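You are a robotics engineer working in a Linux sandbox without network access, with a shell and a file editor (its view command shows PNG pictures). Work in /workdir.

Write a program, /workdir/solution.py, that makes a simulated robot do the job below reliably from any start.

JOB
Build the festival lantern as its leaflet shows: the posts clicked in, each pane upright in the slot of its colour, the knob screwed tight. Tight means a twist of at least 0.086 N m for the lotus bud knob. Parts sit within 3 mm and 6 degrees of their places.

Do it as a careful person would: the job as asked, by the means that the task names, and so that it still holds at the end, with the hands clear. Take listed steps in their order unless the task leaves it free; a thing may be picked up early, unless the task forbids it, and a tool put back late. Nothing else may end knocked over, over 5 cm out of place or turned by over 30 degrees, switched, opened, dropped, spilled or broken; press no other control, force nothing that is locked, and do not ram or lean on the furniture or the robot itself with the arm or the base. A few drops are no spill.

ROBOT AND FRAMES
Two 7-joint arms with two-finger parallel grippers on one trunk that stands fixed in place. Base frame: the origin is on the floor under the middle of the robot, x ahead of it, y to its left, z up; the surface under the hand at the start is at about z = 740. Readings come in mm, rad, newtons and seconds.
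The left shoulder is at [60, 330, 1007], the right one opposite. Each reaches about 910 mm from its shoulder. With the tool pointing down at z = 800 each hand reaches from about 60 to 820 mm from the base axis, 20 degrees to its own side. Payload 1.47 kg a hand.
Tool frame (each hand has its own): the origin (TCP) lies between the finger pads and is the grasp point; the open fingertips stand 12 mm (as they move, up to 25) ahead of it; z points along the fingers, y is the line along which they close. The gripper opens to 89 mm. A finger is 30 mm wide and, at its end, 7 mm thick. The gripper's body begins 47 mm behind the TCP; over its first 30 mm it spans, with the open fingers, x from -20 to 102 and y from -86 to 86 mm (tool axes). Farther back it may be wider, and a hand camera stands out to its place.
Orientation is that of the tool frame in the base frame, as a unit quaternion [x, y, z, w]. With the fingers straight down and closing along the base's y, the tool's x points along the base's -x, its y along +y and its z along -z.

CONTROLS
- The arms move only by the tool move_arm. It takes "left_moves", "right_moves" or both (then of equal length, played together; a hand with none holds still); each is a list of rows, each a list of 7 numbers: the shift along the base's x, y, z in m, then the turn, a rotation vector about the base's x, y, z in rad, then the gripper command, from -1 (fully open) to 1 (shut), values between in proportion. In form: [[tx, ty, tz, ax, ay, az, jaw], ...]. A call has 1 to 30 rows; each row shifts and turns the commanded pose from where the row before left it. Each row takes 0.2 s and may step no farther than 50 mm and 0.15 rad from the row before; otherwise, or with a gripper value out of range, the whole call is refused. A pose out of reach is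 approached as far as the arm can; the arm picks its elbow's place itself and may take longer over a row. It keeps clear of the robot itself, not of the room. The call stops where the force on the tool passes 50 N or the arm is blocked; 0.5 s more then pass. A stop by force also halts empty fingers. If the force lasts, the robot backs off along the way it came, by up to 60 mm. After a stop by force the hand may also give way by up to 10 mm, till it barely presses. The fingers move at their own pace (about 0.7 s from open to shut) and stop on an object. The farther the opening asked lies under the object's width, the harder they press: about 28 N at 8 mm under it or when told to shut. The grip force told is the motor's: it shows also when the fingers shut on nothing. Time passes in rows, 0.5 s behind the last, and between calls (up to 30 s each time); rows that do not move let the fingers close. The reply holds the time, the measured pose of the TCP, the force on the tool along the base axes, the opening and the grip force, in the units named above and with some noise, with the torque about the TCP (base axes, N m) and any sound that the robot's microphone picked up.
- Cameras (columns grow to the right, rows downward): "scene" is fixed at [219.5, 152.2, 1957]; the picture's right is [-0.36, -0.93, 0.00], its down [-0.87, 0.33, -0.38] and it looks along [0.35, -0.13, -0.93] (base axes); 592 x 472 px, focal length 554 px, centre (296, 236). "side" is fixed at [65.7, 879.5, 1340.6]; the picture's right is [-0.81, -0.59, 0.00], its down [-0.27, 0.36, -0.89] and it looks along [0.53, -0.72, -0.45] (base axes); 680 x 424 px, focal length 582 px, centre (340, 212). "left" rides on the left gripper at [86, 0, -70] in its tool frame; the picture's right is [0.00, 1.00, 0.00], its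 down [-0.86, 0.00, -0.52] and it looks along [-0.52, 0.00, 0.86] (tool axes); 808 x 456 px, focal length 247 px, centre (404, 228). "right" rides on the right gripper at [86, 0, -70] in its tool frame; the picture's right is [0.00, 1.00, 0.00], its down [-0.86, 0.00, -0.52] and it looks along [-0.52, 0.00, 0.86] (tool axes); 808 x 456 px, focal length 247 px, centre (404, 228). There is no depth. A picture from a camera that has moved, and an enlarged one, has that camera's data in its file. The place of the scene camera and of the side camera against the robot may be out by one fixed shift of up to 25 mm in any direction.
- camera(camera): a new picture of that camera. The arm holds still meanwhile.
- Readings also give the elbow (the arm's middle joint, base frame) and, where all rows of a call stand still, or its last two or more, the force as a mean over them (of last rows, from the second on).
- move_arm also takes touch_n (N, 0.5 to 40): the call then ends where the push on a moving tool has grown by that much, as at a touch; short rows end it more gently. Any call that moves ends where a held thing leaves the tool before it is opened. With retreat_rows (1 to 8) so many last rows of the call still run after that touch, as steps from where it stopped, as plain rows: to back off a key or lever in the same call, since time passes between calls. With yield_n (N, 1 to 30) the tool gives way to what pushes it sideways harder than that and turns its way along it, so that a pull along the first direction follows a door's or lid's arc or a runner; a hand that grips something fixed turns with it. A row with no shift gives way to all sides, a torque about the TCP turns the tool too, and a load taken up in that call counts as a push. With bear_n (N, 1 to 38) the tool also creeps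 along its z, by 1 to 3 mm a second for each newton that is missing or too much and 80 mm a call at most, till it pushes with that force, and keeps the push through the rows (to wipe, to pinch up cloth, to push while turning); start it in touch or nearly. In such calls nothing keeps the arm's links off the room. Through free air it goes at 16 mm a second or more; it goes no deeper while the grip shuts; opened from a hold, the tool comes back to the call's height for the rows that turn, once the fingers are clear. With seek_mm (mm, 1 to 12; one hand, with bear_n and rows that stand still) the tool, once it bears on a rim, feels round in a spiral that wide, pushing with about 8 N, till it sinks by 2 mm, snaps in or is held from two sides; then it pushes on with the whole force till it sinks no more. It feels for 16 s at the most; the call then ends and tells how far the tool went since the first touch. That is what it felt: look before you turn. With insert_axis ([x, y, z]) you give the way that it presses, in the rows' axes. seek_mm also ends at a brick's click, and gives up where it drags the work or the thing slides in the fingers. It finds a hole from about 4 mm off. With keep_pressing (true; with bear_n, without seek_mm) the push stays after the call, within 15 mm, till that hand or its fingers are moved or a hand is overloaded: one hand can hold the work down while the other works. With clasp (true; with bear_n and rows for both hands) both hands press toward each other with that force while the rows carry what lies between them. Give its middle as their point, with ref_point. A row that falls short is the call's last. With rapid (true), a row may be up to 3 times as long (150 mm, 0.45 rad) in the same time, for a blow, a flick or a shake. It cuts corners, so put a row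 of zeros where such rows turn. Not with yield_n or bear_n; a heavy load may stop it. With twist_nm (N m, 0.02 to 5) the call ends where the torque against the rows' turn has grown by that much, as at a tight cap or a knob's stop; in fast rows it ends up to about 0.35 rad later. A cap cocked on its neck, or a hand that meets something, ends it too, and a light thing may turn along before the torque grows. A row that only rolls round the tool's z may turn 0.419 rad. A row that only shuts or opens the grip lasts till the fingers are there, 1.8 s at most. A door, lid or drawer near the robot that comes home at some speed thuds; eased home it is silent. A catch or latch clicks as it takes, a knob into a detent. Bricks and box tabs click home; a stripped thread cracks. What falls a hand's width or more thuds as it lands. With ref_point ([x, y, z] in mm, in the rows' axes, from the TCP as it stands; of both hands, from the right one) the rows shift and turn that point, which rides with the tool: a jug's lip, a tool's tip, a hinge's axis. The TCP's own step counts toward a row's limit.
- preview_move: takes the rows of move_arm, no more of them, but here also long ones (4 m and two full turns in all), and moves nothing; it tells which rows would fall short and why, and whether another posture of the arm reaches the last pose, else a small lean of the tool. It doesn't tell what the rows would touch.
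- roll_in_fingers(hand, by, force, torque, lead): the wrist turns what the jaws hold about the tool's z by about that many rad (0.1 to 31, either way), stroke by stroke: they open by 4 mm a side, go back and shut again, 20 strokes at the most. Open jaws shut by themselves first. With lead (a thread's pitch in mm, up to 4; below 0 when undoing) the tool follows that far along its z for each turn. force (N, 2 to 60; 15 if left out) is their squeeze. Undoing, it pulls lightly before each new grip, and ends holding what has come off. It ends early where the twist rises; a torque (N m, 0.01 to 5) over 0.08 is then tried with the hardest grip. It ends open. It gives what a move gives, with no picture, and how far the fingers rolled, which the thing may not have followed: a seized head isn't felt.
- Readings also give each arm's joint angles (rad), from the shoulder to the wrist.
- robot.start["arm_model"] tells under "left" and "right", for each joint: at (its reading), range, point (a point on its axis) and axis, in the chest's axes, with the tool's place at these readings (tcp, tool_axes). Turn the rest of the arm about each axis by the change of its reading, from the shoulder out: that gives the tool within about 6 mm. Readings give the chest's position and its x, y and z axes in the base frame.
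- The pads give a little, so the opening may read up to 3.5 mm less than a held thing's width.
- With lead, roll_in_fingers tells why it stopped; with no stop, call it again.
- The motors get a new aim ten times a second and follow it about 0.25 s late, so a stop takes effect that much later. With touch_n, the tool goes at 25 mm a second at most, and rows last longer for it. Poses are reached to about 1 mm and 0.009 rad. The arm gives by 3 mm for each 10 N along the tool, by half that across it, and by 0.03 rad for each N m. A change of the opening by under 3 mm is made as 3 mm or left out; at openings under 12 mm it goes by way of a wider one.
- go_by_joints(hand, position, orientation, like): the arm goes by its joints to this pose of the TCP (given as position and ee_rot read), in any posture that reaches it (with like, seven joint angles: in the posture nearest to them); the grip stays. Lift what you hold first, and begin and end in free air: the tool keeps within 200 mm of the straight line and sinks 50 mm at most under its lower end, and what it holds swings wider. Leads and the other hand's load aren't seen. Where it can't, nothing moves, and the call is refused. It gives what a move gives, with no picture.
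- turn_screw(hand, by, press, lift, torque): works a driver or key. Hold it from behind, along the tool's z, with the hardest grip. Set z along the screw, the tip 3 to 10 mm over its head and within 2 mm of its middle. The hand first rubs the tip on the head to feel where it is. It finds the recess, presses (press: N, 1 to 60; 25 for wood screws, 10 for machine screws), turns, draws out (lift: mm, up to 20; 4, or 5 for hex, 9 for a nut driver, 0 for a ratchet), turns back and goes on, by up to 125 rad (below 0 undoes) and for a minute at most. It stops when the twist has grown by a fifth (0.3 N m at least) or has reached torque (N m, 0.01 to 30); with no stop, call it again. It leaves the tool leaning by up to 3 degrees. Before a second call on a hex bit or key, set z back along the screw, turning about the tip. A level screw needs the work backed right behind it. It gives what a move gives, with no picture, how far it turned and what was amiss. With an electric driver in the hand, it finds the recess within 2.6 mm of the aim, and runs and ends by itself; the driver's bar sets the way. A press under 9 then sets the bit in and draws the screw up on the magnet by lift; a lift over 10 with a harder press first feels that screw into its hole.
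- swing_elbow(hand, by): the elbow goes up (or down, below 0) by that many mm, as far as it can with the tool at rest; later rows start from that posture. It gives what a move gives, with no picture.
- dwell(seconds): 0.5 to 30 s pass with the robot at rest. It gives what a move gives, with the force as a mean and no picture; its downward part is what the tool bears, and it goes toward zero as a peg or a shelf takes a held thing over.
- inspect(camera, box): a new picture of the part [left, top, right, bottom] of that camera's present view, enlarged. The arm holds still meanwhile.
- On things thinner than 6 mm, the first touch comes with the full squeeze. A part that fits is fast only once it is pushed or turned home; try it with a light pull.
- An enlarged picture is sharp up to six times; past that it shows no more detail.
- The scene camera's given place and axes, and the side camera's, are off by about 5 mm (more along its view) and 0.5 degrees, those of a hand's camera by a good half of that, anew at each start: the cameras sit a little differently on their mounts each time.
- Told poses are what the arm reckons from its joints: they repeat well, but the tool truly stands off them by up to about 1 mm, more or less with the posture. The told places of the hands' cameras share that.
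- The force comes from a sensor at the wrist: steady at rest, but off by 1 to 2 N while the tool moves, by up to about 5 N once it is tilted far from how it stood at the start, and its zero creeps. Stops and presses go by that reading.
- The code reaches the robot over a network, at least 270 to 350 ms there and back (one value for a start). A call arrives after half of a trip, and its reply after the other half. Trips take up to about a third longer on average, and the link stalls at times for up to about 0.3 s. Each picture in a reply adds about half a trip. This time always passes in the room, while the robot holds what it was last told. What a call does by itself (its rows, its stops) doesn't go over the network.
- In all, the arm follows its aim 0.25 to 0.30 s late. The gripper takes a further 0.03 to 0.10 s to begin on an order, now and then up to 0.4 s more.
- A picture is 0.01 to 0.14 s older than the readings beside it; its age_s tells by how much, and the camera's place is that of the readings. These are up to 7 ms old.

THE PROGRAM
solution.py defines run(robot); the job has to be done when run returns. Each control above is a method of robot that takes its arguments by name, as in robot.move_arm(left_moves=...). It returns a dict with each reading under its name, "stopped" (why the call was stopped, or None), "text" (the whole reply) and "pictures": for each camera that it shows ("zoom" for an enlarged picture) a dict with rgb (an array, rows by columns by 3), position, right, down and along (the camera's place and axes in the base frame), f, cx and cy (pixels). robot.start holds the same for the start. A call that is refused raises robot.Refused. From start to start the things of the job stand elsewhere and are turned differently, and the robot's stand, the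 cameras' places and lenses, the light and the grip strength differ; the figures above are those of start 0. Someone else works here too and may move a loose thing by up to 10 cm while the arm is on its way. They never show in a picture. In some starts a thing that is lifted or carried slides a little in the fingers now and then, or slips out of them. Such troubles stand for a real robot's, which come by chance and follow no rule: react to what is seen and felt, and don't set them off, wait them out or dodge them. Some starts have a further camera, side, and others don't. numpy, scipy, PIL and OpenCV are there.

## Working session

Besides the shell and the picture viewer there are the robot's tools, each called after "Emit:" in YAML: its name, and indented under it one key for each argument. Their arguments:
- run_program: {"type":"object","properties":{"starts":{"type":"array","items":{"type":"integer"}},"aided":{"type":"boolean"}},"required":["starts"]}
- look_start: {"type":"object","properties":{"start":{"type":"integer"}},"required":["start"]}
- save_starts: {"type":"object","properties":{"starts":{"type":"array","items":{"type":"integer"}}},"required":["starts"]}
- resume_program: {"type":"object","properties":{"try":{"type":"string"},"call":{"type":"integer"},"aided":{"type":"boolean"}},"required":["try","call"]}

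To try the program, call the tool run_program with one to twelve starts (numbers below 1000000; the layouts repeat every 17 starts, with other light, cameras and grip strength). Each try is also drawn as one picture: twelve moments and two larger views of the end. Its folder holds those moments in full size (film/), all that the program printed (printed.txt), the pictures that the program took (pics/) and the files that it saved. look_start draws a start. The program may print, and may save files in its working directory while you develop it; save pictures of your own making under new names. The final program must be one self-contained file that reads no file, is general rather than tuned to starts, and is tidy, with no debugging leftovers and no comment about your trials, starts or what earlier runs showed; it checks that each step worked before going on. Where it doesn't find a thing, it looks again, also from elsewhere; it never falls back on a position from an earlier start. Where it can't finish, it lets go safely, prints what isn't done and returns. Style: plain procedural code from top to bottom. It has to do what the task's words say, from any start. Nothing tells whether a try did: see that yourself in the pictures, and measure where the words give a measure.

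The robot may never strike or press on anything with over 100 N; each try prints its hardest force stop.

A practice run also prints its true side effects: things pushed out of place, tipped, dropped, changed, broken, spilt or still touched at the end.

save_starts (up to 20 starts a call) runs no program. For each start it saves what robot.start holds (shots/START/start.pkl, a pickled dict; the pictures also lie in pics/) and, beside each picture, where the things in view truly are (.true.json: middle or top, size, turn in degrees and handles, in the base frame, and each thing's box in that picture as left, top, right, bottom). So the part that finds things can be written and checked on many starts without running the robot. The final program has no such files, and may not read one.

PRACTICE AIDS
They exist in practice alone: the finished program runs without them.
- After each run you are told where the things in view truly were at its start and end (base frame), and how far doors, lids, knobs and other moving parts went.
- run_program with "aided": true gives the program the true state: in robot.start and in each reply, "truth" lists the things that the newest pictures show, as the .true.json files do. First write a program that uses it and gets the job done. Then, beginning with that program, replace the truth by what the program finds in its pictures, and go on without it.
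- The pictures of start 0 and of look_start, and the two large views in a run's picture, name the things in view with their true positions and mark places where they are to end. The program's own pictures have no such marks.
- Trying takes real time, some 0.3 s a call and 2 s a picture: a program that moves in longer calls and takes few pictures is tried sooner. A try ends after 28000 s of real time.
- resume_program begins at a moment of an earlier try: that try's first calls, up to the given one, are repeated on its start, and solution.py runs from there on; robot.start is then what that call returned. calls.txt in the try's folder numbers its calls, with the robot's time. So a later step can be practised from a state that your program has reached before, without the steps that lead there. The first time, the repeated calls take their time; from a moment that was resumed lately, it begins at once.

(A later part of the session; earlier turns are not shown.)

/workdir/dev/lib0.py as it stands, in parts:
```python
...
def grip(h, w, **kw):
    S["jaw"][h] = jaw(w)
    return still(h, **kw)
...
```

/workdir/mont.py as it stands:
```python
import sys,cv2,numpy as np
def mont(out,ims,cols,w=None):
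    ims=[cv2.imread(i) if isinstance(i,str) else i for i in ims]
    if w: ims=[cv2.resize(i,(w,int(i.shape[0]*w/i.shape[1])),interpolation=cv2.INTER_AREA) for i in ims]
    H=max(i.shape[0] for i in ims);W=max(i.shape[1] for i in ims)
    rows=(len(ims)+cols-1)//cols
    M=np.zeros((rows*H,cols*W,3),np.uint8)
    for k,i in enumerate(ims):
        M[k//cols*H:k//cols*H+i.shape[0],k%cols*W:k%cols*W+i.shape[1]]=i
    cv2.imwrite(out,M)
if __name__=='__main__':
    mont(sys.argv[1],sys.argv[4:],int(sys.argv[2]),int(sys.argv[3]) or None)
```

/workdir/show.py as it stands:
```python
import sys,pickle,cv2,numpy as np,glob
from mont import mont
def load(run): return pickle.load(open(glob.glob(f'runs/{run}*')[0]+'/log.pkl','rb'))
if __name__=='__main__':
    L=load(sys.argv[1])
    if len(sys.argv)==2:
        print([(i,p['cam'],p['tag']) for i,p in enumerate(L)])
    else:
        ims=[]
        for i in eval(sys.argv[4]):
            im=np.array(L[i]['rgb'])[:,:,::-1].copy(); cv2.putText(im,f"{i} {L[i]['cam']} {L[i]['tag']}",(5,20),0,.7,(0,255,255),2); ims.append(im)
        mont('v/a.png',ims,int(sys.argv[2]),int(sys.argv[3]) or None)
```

View /workdir/v/b.png

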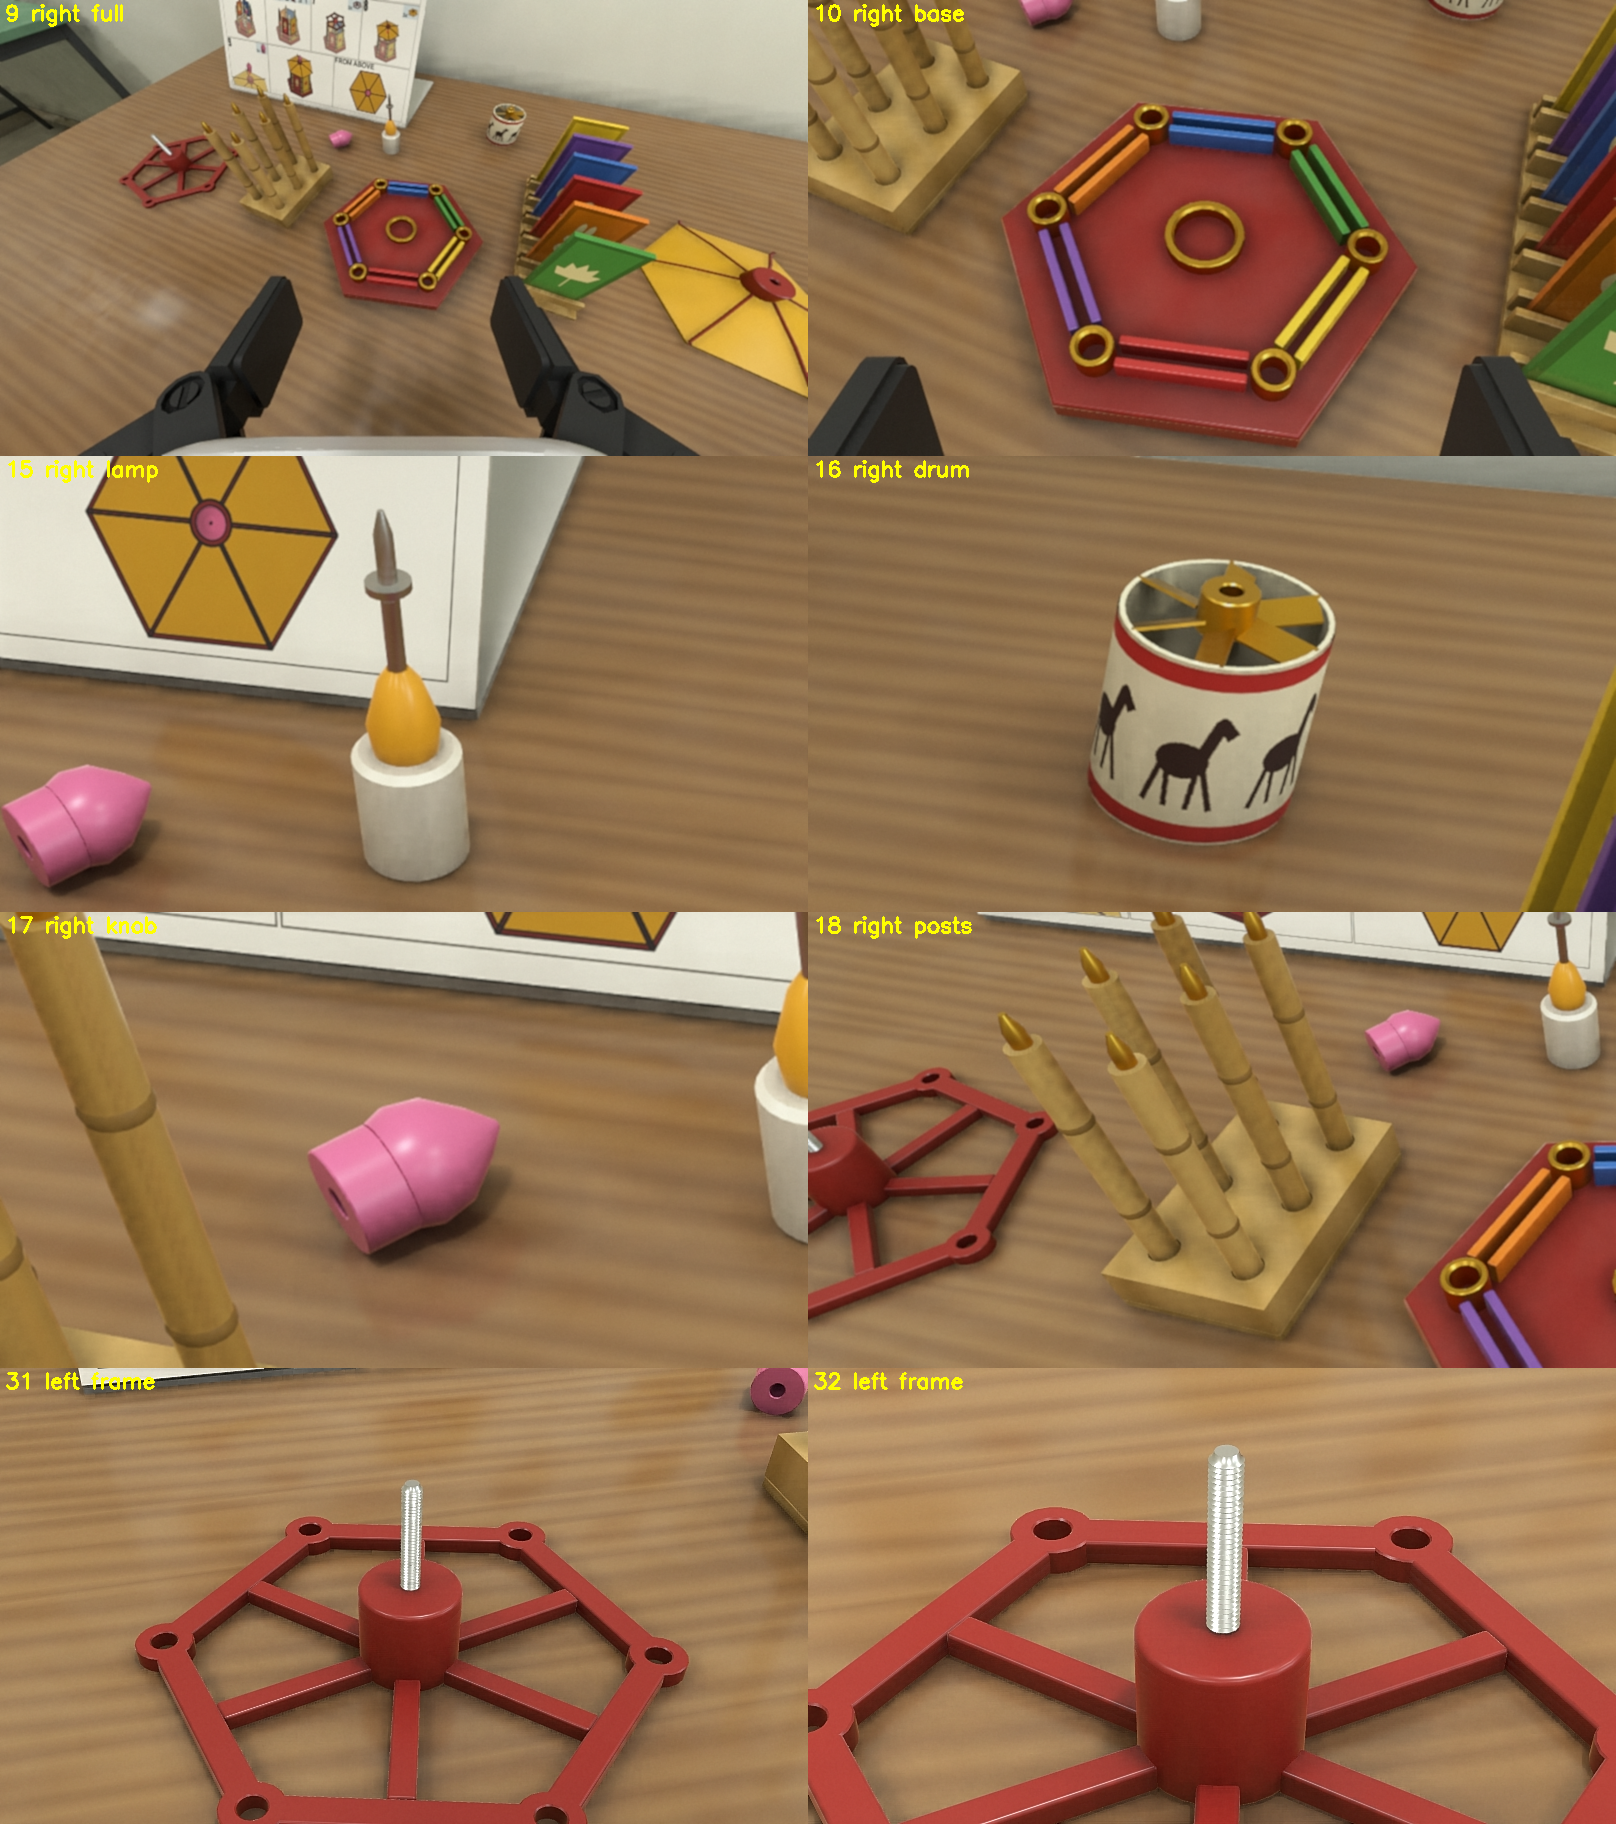

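View /workdir/v/a.png

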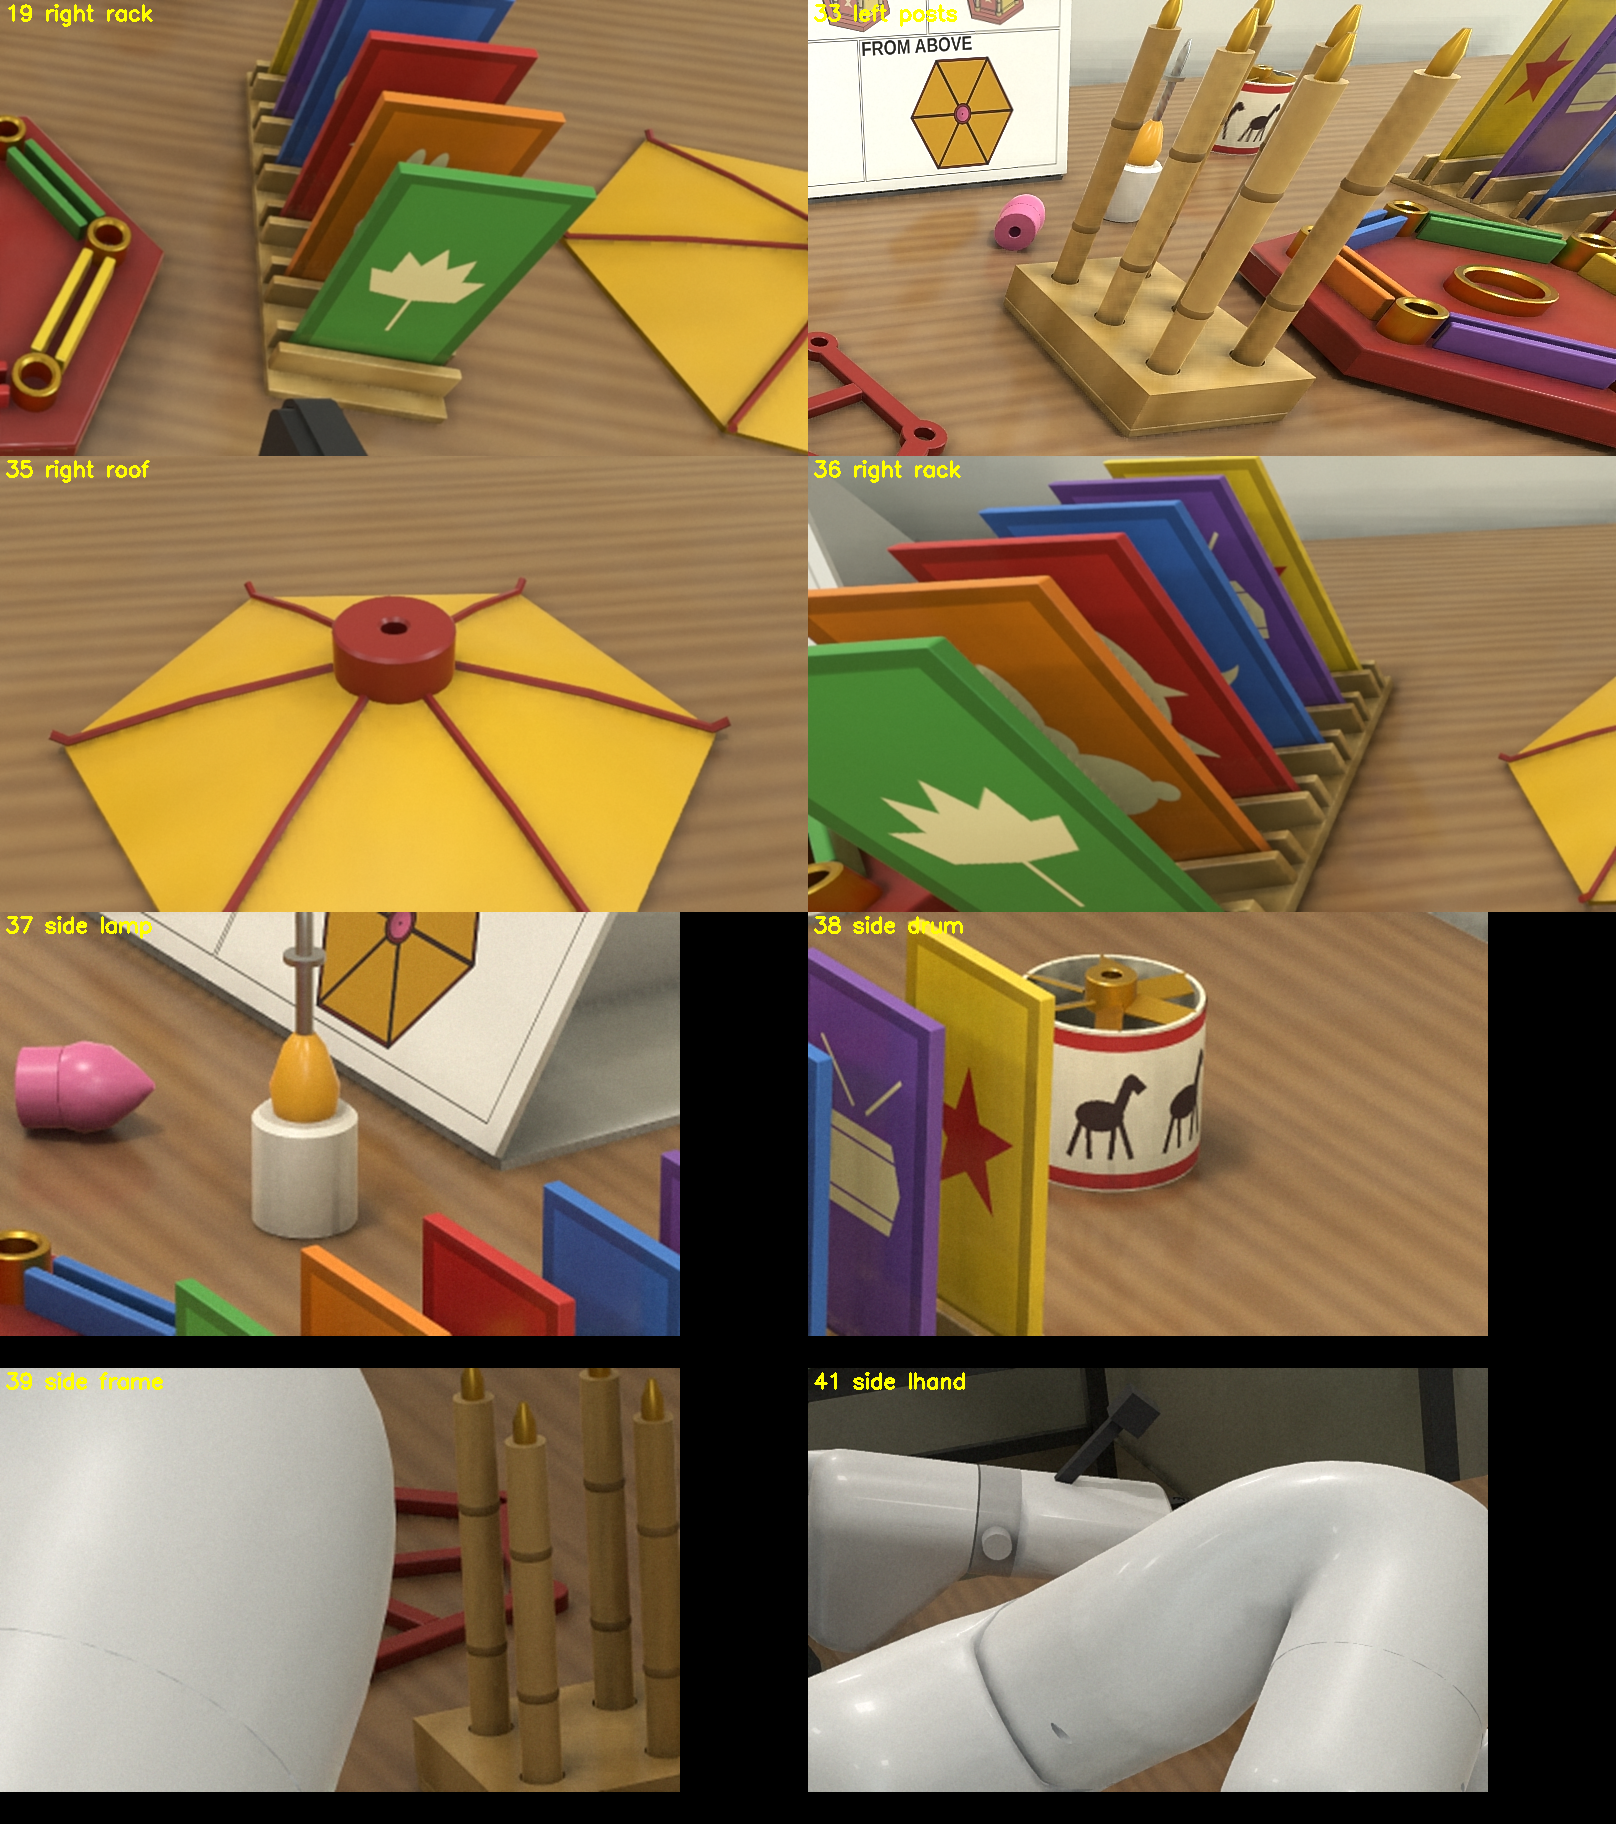

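```bash
cd /workdir; mkdir -p src; cat > dev/geo.py <<'E'
# geometry measuring (dev)
import math,sys,numpy as np,cv2
sys.path.insert(0,'/workdir')
from show import load
from mont import mont
from scipy.spatial.transform import Rotation as Rot
from scipy.optimize import least_squares
L=load('003')
def cam(p,d=np.zeros(6)):
    R=np.array([p['right'],p['down'],p['along']]).T; U,_,V=np.linalg.svd(R); R=U@V
    return np.array(p['position'])+R@d[:3], R@Rot.from_rotvec(d[3:]/1000).as_matrix()
def proj(p,X,d=np.zeros(6)):
    c,R=cam(p,d); q=(X-c)@R
    return q[...,:2]/q[...,2:]*p['f']+[p['cx']-.5,p['cy']-.5]
def rect(p,o,ex,ey,n,m,s,d=np.zeros(6)):
    u,v=np.meshgrid((np.arange(n)-n/2)*s,(np.arange(m)-m/2)*s)
    X=np.array(o)+u[...,None]*np.array(ex)+v[...,None]*np.array(ey)
    q=proj(p,X,d).astype(np.float32)
    return cv2.remap(np.array(p['rgb'])[:,:,::-1].copy(),q[...,0],q[...,1],cv2.INTER_CUBIC)
def rz(a): return Rot.from_rotvec([0,0,a]).as_matrix()
def circ(x,y,z,r,n=24):
    a=np.arange(n)*2*np.pi/n
    return np.c_[x+r*np.cos(a),y+r*np.sin(a),z+0*a,-np.sin(a),np.cos(a),0*a]
def line(a,b,n=10):
    a,b=np.array(a,float),np.array(b,float);t=(np.arange(n)+.5)/n
    return np.c_[a+t[:,None]*(b-a),np.tile((b-a)/np.linalg.norm(b-a),(n,1))]
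def six(E): return np.vstack([np.c_[E[:,:3]@rz(k*np.pi/3).T,E[:,3:]@rz(k*np.pi/3).T] for k in range(6)])
def place(E,x,y,z,a): return np.c_[E[:,:3]@rz(np.radians(a)).T+[x,y,z],E[:,3:]@rz(np.radians(a)).T]
def corr(p,E,d,mm):
    if 'im' not in p: p['im']=cv2.GaussianBlur(np.array(p['rgb']).astype(np.float32),(0,0),.7)
    q=proj(p,E[:,:3],d); t=proj(p,E[:,:3]+E[:,3:]*.1,d)-q; t/=np.linalg.norm(t,axis=1)[:,None]; n=t[:,::-1]*[1,-1]
    k=max(1.5,mm*p['f']/np.linalg.norm(E[:,:3].mean(0)-p['position'])); s=np.arange(-2*k-1,2*k+1,.5)
    Q=(q[:,None]+s[None,:,None]*n[:,None]).astype(np.float32)
    pr=cv2.remap(p['im'],Q[...,0],Q[...,1],cv2.INTER_CUBIC,borderMode=cv2.BORDER_REPLICATE)
    g=np.linalg.norm(np.gradient(pr,axis=1),axis=2)
    pk=np.zeros_like(g); pk[:,1:-1]=(g[:,1:-1]>g[:,:-2])&(g[:,1:-1]>=g[:,2:])
    sc=pk*g*np.exp(-.5*(s/k)**2); i=sc.argmax(1).clip(1,len(s)-2); r=np.arange(len(i))
    o=s[i]+.5*.5*(g[r,i-1]-g[r,i+1])/(g[r,i-1]-2*g[r,i]+g[r,i+1]-1e-9)
    H,W=p['im'].shape[:2]
    ok=(sc[r,i]>3)&(q[:,0]>3)&(q[:,1]>3)&(q[:,0]<W-4)&(q[:,1]<H-4)
    return q+o[:,None]*n,n*ok[:,None]*np.linalg.norm(E[:,:3].mean(0)-p['position'])/p['f']
E
cat > dev/g1.py <<'E'
from geo import *
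ids=[1,2,4,6,8,10,12,14,21,23,25,27,29]
names=['scene','side','right','left']
g0=dict(R=108,zt=20,Rs=82,ro=10,ri=7,zs=32,co=20,ci=16.5,zc=26,a=3.2,b=8,zr=30)
def model(g):
    g=dict(zip(g0,g)); m=g['Rs']*math.cos(math.pi/6)
    E=[line([g['R'],0,g['zt']],[g['R']/2,g['R']*math.sin(math.pi/3),g['zt']],16),circ(g['Rs'],0,g['zs'],g['ro']),circ(g['Rs'],0,g['zs'],g['ri'])]
    for o in (-g['b'],-g['a'],g['a'],g['b']): E.append(line([-26,m+o,g['zr']],[26,m+o,g['zr']],8))
    return np.vstack([six(np.vstack(E)),circ(0,0,g['zc'],g['co'],48),circ(0,0,g['zc'],g['ci'],48)])
x=np.r_[612,-111,740,-78,list(g0.values()),np.zeros(24),np.zeros(3*len(ids))]; ng=4+len(g0)
def D(x,j): 
    k=names.index(L[ids[j]]['cam']); return x[ng+6*k:ng+6*k+6]+np.r_[x[ng+24+3*j:ng+27+3*j],0,0,0]
E=place(model(x[4:ng]),*x[:4])
for j,i in enumerate(ids):
    p=L[i]; im=cv2.GaussianBlur(np.array(p['rgb']).astype(np.float32),(0,0),1); G=np.sqrt((cv2.Sobel(im,-1,1,0)**2+cv2.Sobel(im,-1,0,1)**2).sum(2)).clip(0,150); G=cv2.GaussianBlur(G,(0,0),1)
    rg=np.arange(-40,40,1.) if j<2 else np.arange(-10,10,.5); best=(0,)
    for a in rg:
        for b in rg:
            q=proj(p,E[:,:3],np.r_[a,b,0,0,0,0]).round().astype(int); s=G[q[:,1].clip(0,G.shape[0]-1),q[:,0].clip(0,G.shape[1]-1)].mean()
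            if s>best[0]: best=(s,a,b)
    print(p['cam'],best[1:]); x[ng+24+3*j:ng+26+3*j]=best[1:]
for mm in (1.5,1,1,.6,.6,.4,.4):
    E=place(model(x[4:ng]),*x[:4]); C=[corr(L[i],E,D(x,j),mm) for j,i in enumerate(ids)]
    W=[1/np.sqrt(1+(((proj(L[i],E[:,:3],D(x,j))-C[j][0])*C[j][1]).sum(1)/(mm/2))**2) for j,i in enumerate(ids)]
    def res(x):
        E=place(model(x[4:ng]),*x[:4])
        return np.concatenate([((proj(L[i],E[:,:3],D(x,j))-C[j][0])*C[j][1]).sum(1)*W[j]/.7 for j,i in enumerate(ids)]+[x[ng:ng+24]/([15]*3+[9]*3+[15]*3+[9]*3+[3,3,3,5,5,5]*2),x[ng+24:]/.5,[(x[2]-740)*100]])
    x=least_squares(res,x,max_nfev=4).x
np.set_printoptions(suppress=True,precision=2,linewidth=150)
print(x[:4],dict(zip(g0,x[4:ng].round(2).tolist())));print(x[ng:ng+24].reshape(4,6));print(x[ng+24:].reshape(-1,3).T)
np.save('/workdir/dev/cal003.npy',x[ng:ng+24].reshape(4,6))
R=rz(np.radians(x[3]))
mont('/workdir/v/a.png',[rect(L[ids[j]],x[:3]+R@[20,50,31],R[:,0],R[:,1],700,800,.125,D(x,j)) for j in (6,9)],2)
E
cd dev; time python3 g1.py
```

```text
Traceback (most recent call last):
  File "/workdir/dev/g1.py", line 1, in <module>
    from geo import *
  File "/workdir/dev/geo.py", line 8, in <module>
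    L=load('003')
  File "/workdir/show.py", line 3, in load
    def load(run): return pickle.load(open(glob.glob(f'runs/{run}*')[0]+'/log.pkl','rb'))
                                           ~~~~~~~~~~~~~~~~~~~~~~~~~^^^
IndexError: list index out of range

real	0m0.659s
user	0m0.588s
sys	0m0.110s
```

View /workdir/v/a.png

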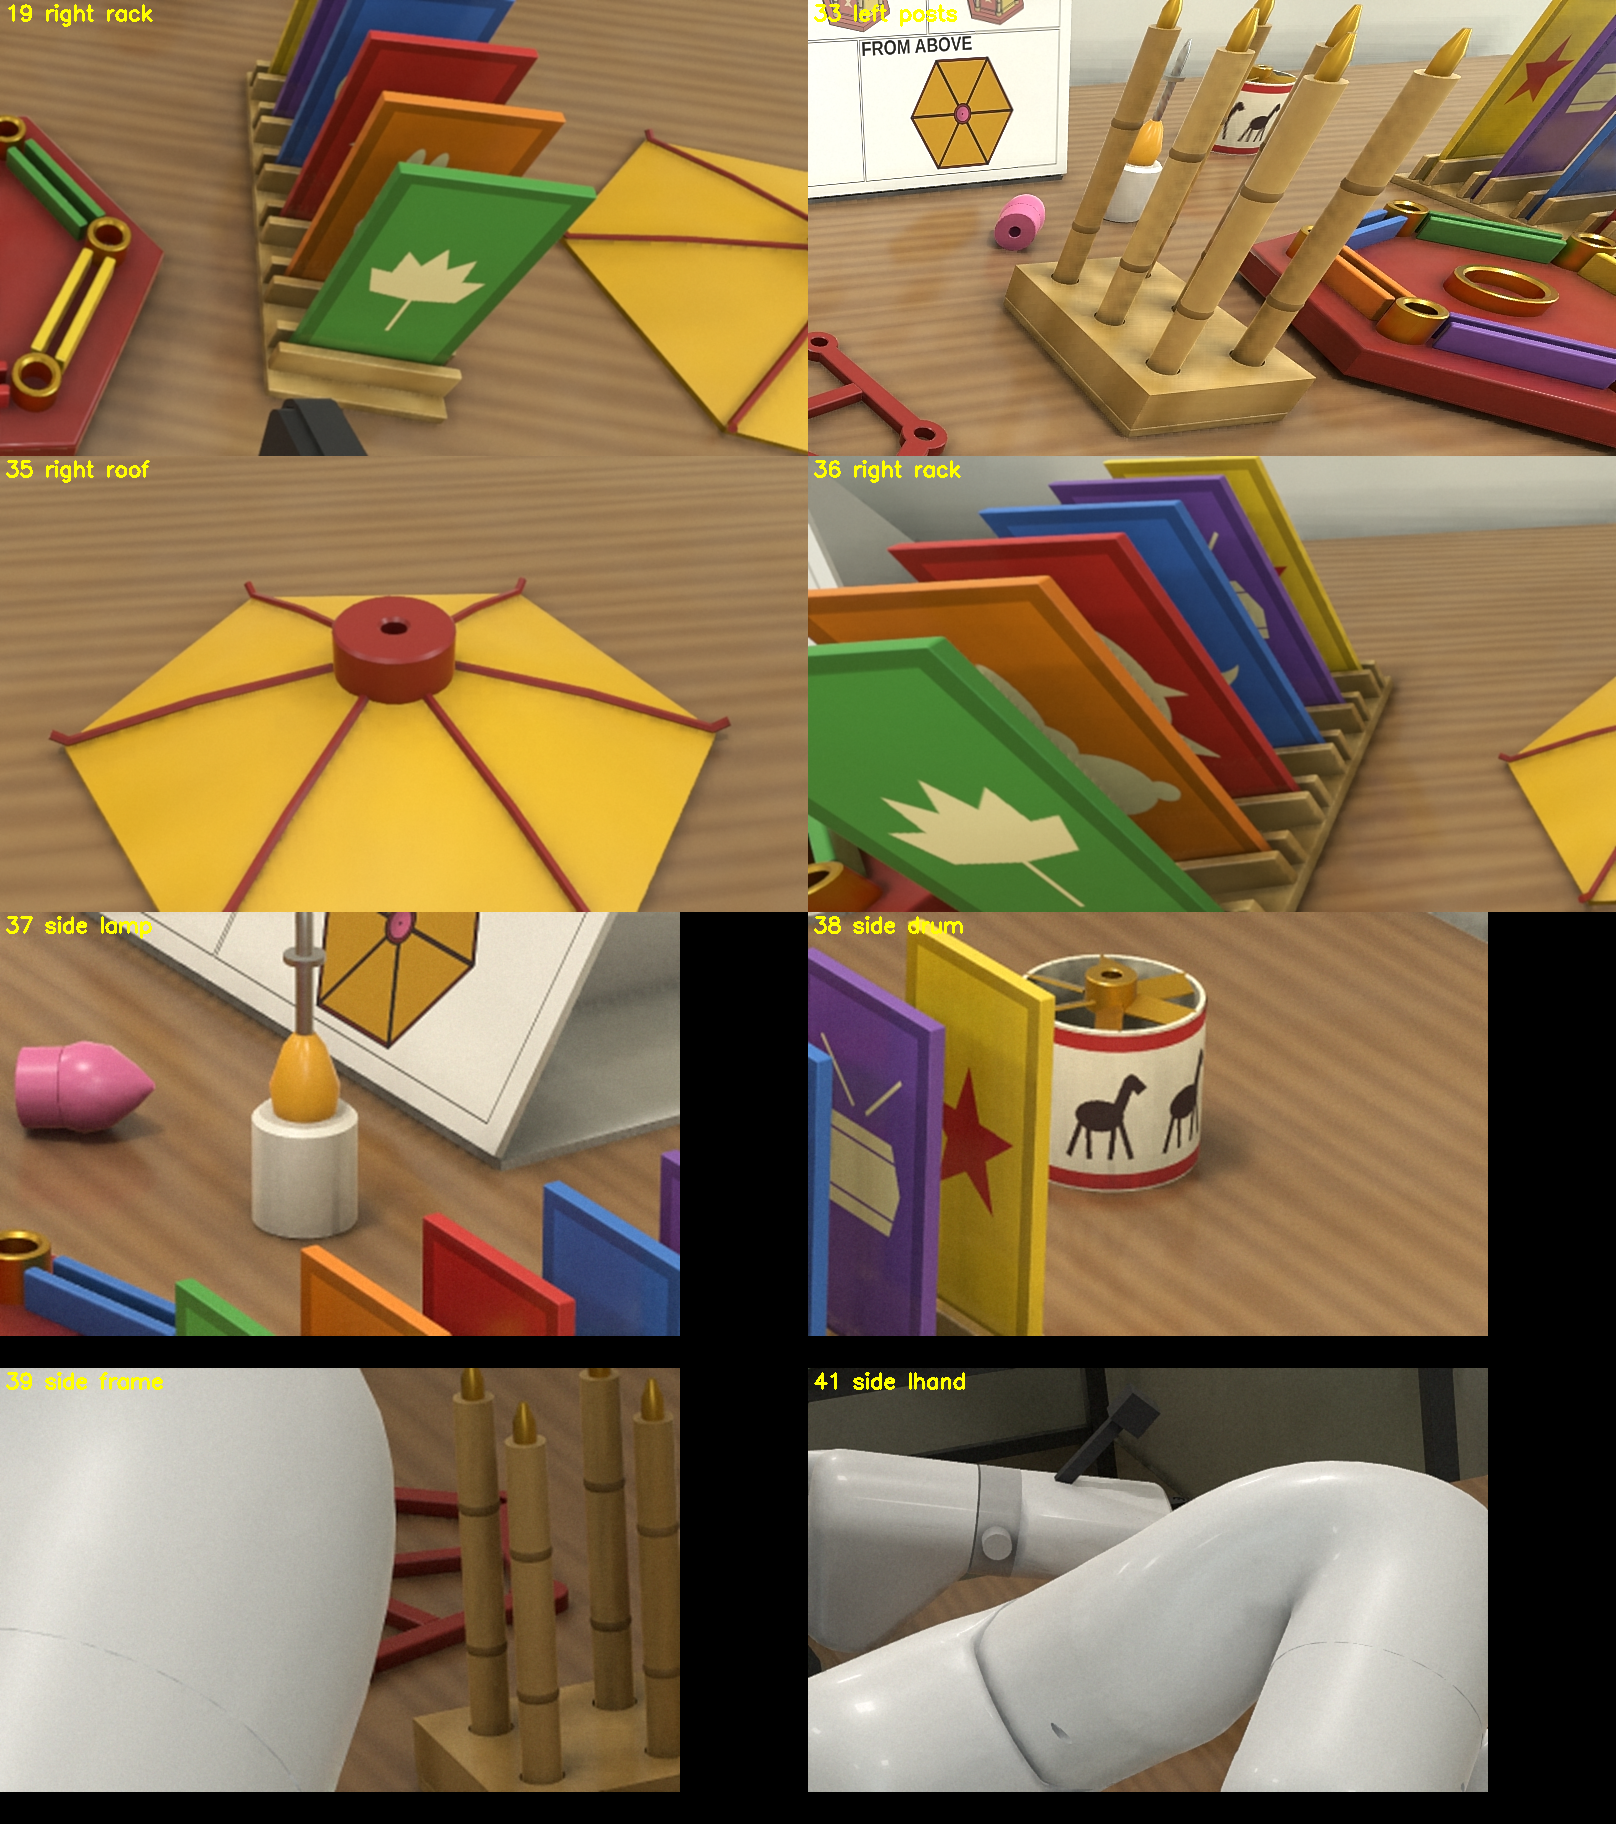

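```bash
cd /workdir; sed -i "s#f'runs/#f'/workdir/runs/#" show.py; cd dev; time python3 g1.py
```

```text
scene (np.float64(11.0), np.float64(2.0))
side (np.float64(12.0), np.float64(20.0))
right (np.float64(3.5), np.float64(-1.5))
right (np.float64(3.5), np.float64(-0.5))
right (np.float64(3.5), np.float64(0.5))
right (np.float64(3.5), np.float64(-2.5))
right (np.float64(2.0), np.float64(-1.0))
right (np.float64(2.5), np.float64(-3.0))
left (np.float64(0.0), np.float64(-3.5))
left (np.float64(-3.0), np.float64(-4.5))
left (np.float64(-0.5), np.float64(-3.0))
left (np.float64(-2.5), np.float64(-3.5))
left (np.float64(-3.5), np.float64(-3.0))
[ 611.99 -111.68  740.    -77.74] {'R': 107.46, 'zt': 16.89, 'Rs': 80.47, 'ro': 9.62, 'ri': 6.95, 'zs': 30.88, 'co': 19.9, 'ci': 15.93, 'zc': 24.91, 'a': 3.03, 'b': 7.48, 'zr': 29.24}
[[ 4.47 -3.   16.57 -4.81  6.12 -1.95]
 [11.47 13.21 -6.38 -3.98  0.91 -4.26]
 [ 3.57 -0.74  1.02  0.64 -0.05 -0.59]
 [-2.13 -4.07  2.32 -3.5   1.44 -2.97]]
[[ 0.    0.01 -0.02 -0.31  0.14  0.47  0.04 -0.23  1.2  -0.19  0.28 -0.38 -0.97]
 [-0.    0.01  0.35 -0.06  0.26 -0.05  0.14 -0.65 -0.49 -0.17 -0.11  0.22  0.44]
 [ 0.02 -0.01 -0.12  0.21 -0.04 -0.56  0.01  0.52  0.25  0.27  0.21 -0.2  -0.46]]
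real	0m9.239s
user	0m13.029s
sys	0m0.432s
```

```bash
cd /workdir/dev; cat > g2.py <<'E'
from geo import *
cal=dict(zip(['scene','side','right','left'],np.load('cal003.npy')))
def prof(i,xy,zr,w,s,ex=None):
    p=L[i]; d=cal[p['cam']]; c,_=cam(p,d); v=np.r_[np.array(xy)-c[:2],0]; v/=np.linalg.norm(v)
    ex=np.cross(v,[0,0,1]) if ex is None else ex
    n,m=int(2*w/s),int((zr[1]-zr[0])/s); zc=sum(zr)/2
    im=rect(p,[*xy,740+zc],ex,[0,0,-1],n,m,s,d)
    for z in range(0,int(zr[1]),5):
        y=int(m/2-(z-zc)/s); im[y,::6]=(255,255,0) if z%10==0 else (0,0,0)
        if z%10==0: cv2.putText(im,str(z),(0,y-2),0,.45,(255,255,255),1)
    for x in range(-int(w)//10*10+10,int(w),10): im[::6,int(n/2+x/s)]=(255,255,0)
    return im
a=[prof(37,(783,-28),(-6,104),20,.125),prof(15,(783,-28),(-6,104),20,.125),prof(32,(616,284),(-6,104),20,.125),prof(33,(593,101),(0,146),12,1/6),prof(40,(590,62),(0,146),12,1/6)]
b=np.vstack([prof(38,(887,-209),(-2,60),30,.125),prof(35,(674,-514),(10,58),30,.125)])
cv2.imwrite('/workdir/v/a.png',np.hstack([x[:875] for x in a+[b]]))
R=rz(np.radians(-77.74)); B=np.array([612,-111.68,740])
ims=[rect(L[12],B+R@[20,55,30],R[:,0],R[:,1],640,640,.125,cal['right'])]
for k in range(6):
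    q=B+R@rz(k*np.pi/3)@[81,0,0]
    if q[0]<612 and q[1]>-60: ims.append(prof(33,q[:2],(-15,49),30,.1))
ims.append(rect(L[17],[762,55,753],[0,-1,0],[-1,0,0],640,640,.1,cal['right']))
cv2.imwrite('/workdir/v/b.png',np.hstack(ims))
E
python3 g2.py
```

```text
Traceback (most recent call last):
  File "/workdir/dev/g2.py", line 13, in <module>
    a=[prof(37,(783,-28),(-6,104),20,.125),prof(15,(783,-28),(-6,104),20,.125),prof(32,(616,284),(-6,104),20,.125),prof(33,(593,101),(0,146),12,1/6),prof(40,(590,62),(0,146),12,1/6)]
                                                                                                                   ~~~~^^^^^^^^^^^^^^^^^^^^^^^^^^^^^
  File "/workdir/dev/g2.py", line 9, in prof
    y=int(m/2-(z-zc)/s); im[y,::6]=(255,255,0) if z%10==0 else (0,0,0)
                         ~~^^^^^^^
IndexError: index 876 is out of bounds for axis 0 with size 876
```

View /workdir/v/a.png

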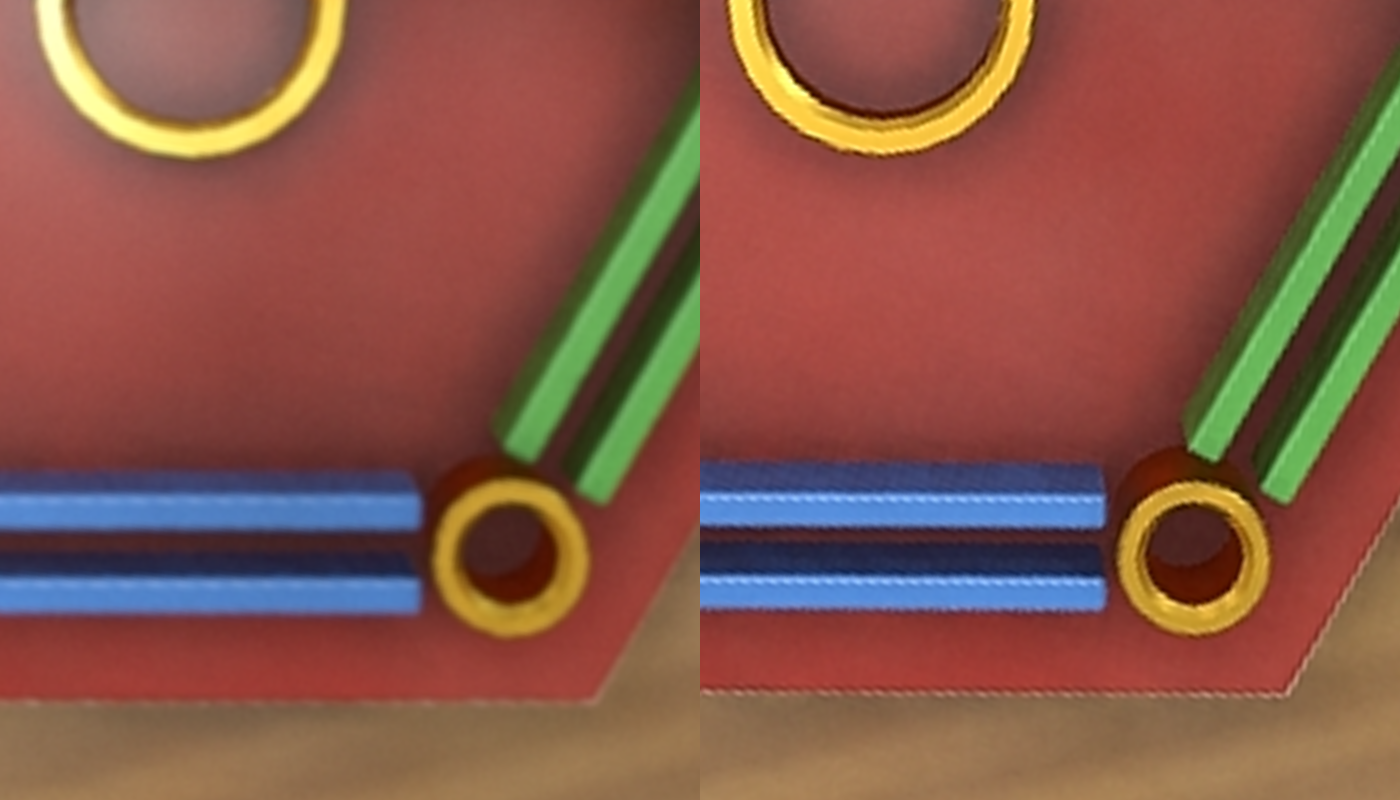

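View /workdir/v/b.png

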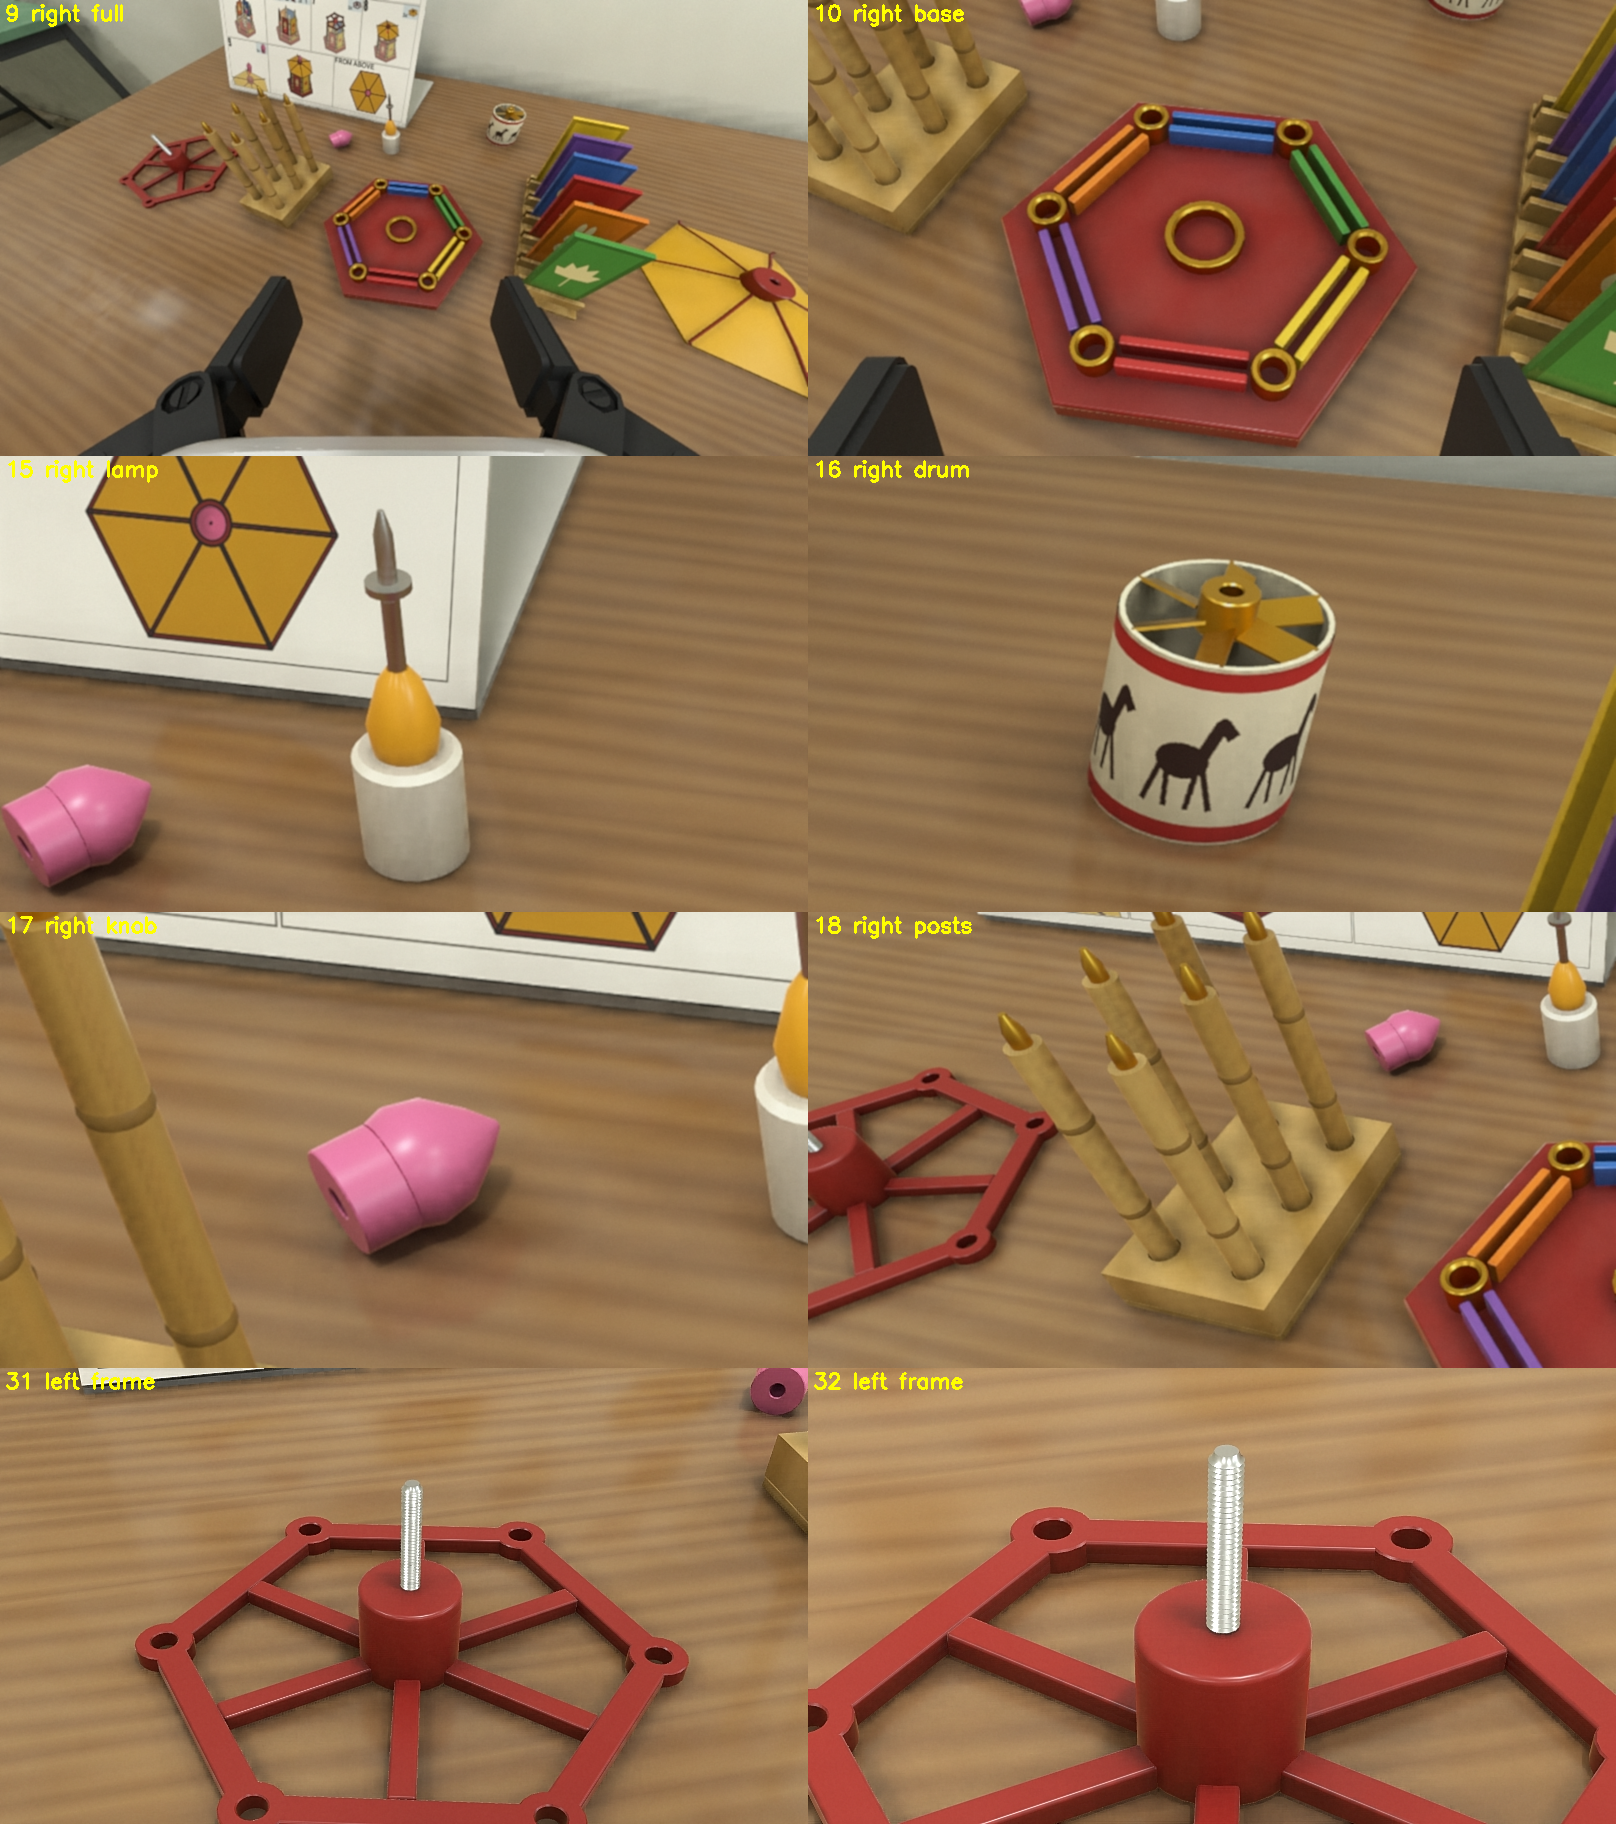

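```bash
cd /workdir
cd dev; sed -i 's/\[(x\[2\]-740)\*100\]/[(x[2]-740)*100,(x[6]-80)*100,(x[15]-29.8)*100]/; s/zt=20,Rs=82,ro=10/zt=18,Rs=80,ro=9.5/; s/a=3.2,b=8/a=3.1,b=7.3/; s/    print(p\[.cam.\],best\[1:\]); /    /' g1.py; python3 g1.py; sed -i 's/y=int(m\/2-(z-zc)\/s);/y=min(m-1,int(m\/2-(z-zc)\/s));/' g2.py; sed -i 's/(10,58)/(8,58)/' g2.py; python3 g2.py && echo ok
```

```text
[ 611.78 -111.34  740.    -77.8 ] {'R': 107.21, 'zt': 17.16, 'Rs': 80.0, 'ro': 9.59, 'ri': 6.16, 'zs': 31.02, 'co': 19.77, 'ci': 16.27, 'zc': 25.38, 'a': 3.08, 'b': 7.4, 'zr': 29.8}
[[ 5.09 -0.6  22.67 -3.1   5.46 -0.87]
 [ 6.75 11.73  0.94 -4.62  3.02 -5.06]
 [ 3.5  -0.33  1.69  1.58 -0.66  0.89]
 [-1.35 -2.75 -0.43 -2.21 -1.64  2.8 ]]
[[ 0.01  0.01 -0.18 -0.24  0.44  0.36 -0.17 -0.11 -0.01  0.43 -0.51 -0.02  0.06]
 [-0.    0.01  0.36 -0.36  0.73 -0.36  0.05 -0.43 -0.4  -0.02  0.05  0.16  0.14]
 [ 0.03  0.    0.14  0.25  0.26 -0.16 -0.13 -0.31 -0.21 -0.33 -0.19  0.41  0.3 ]]
ok
```

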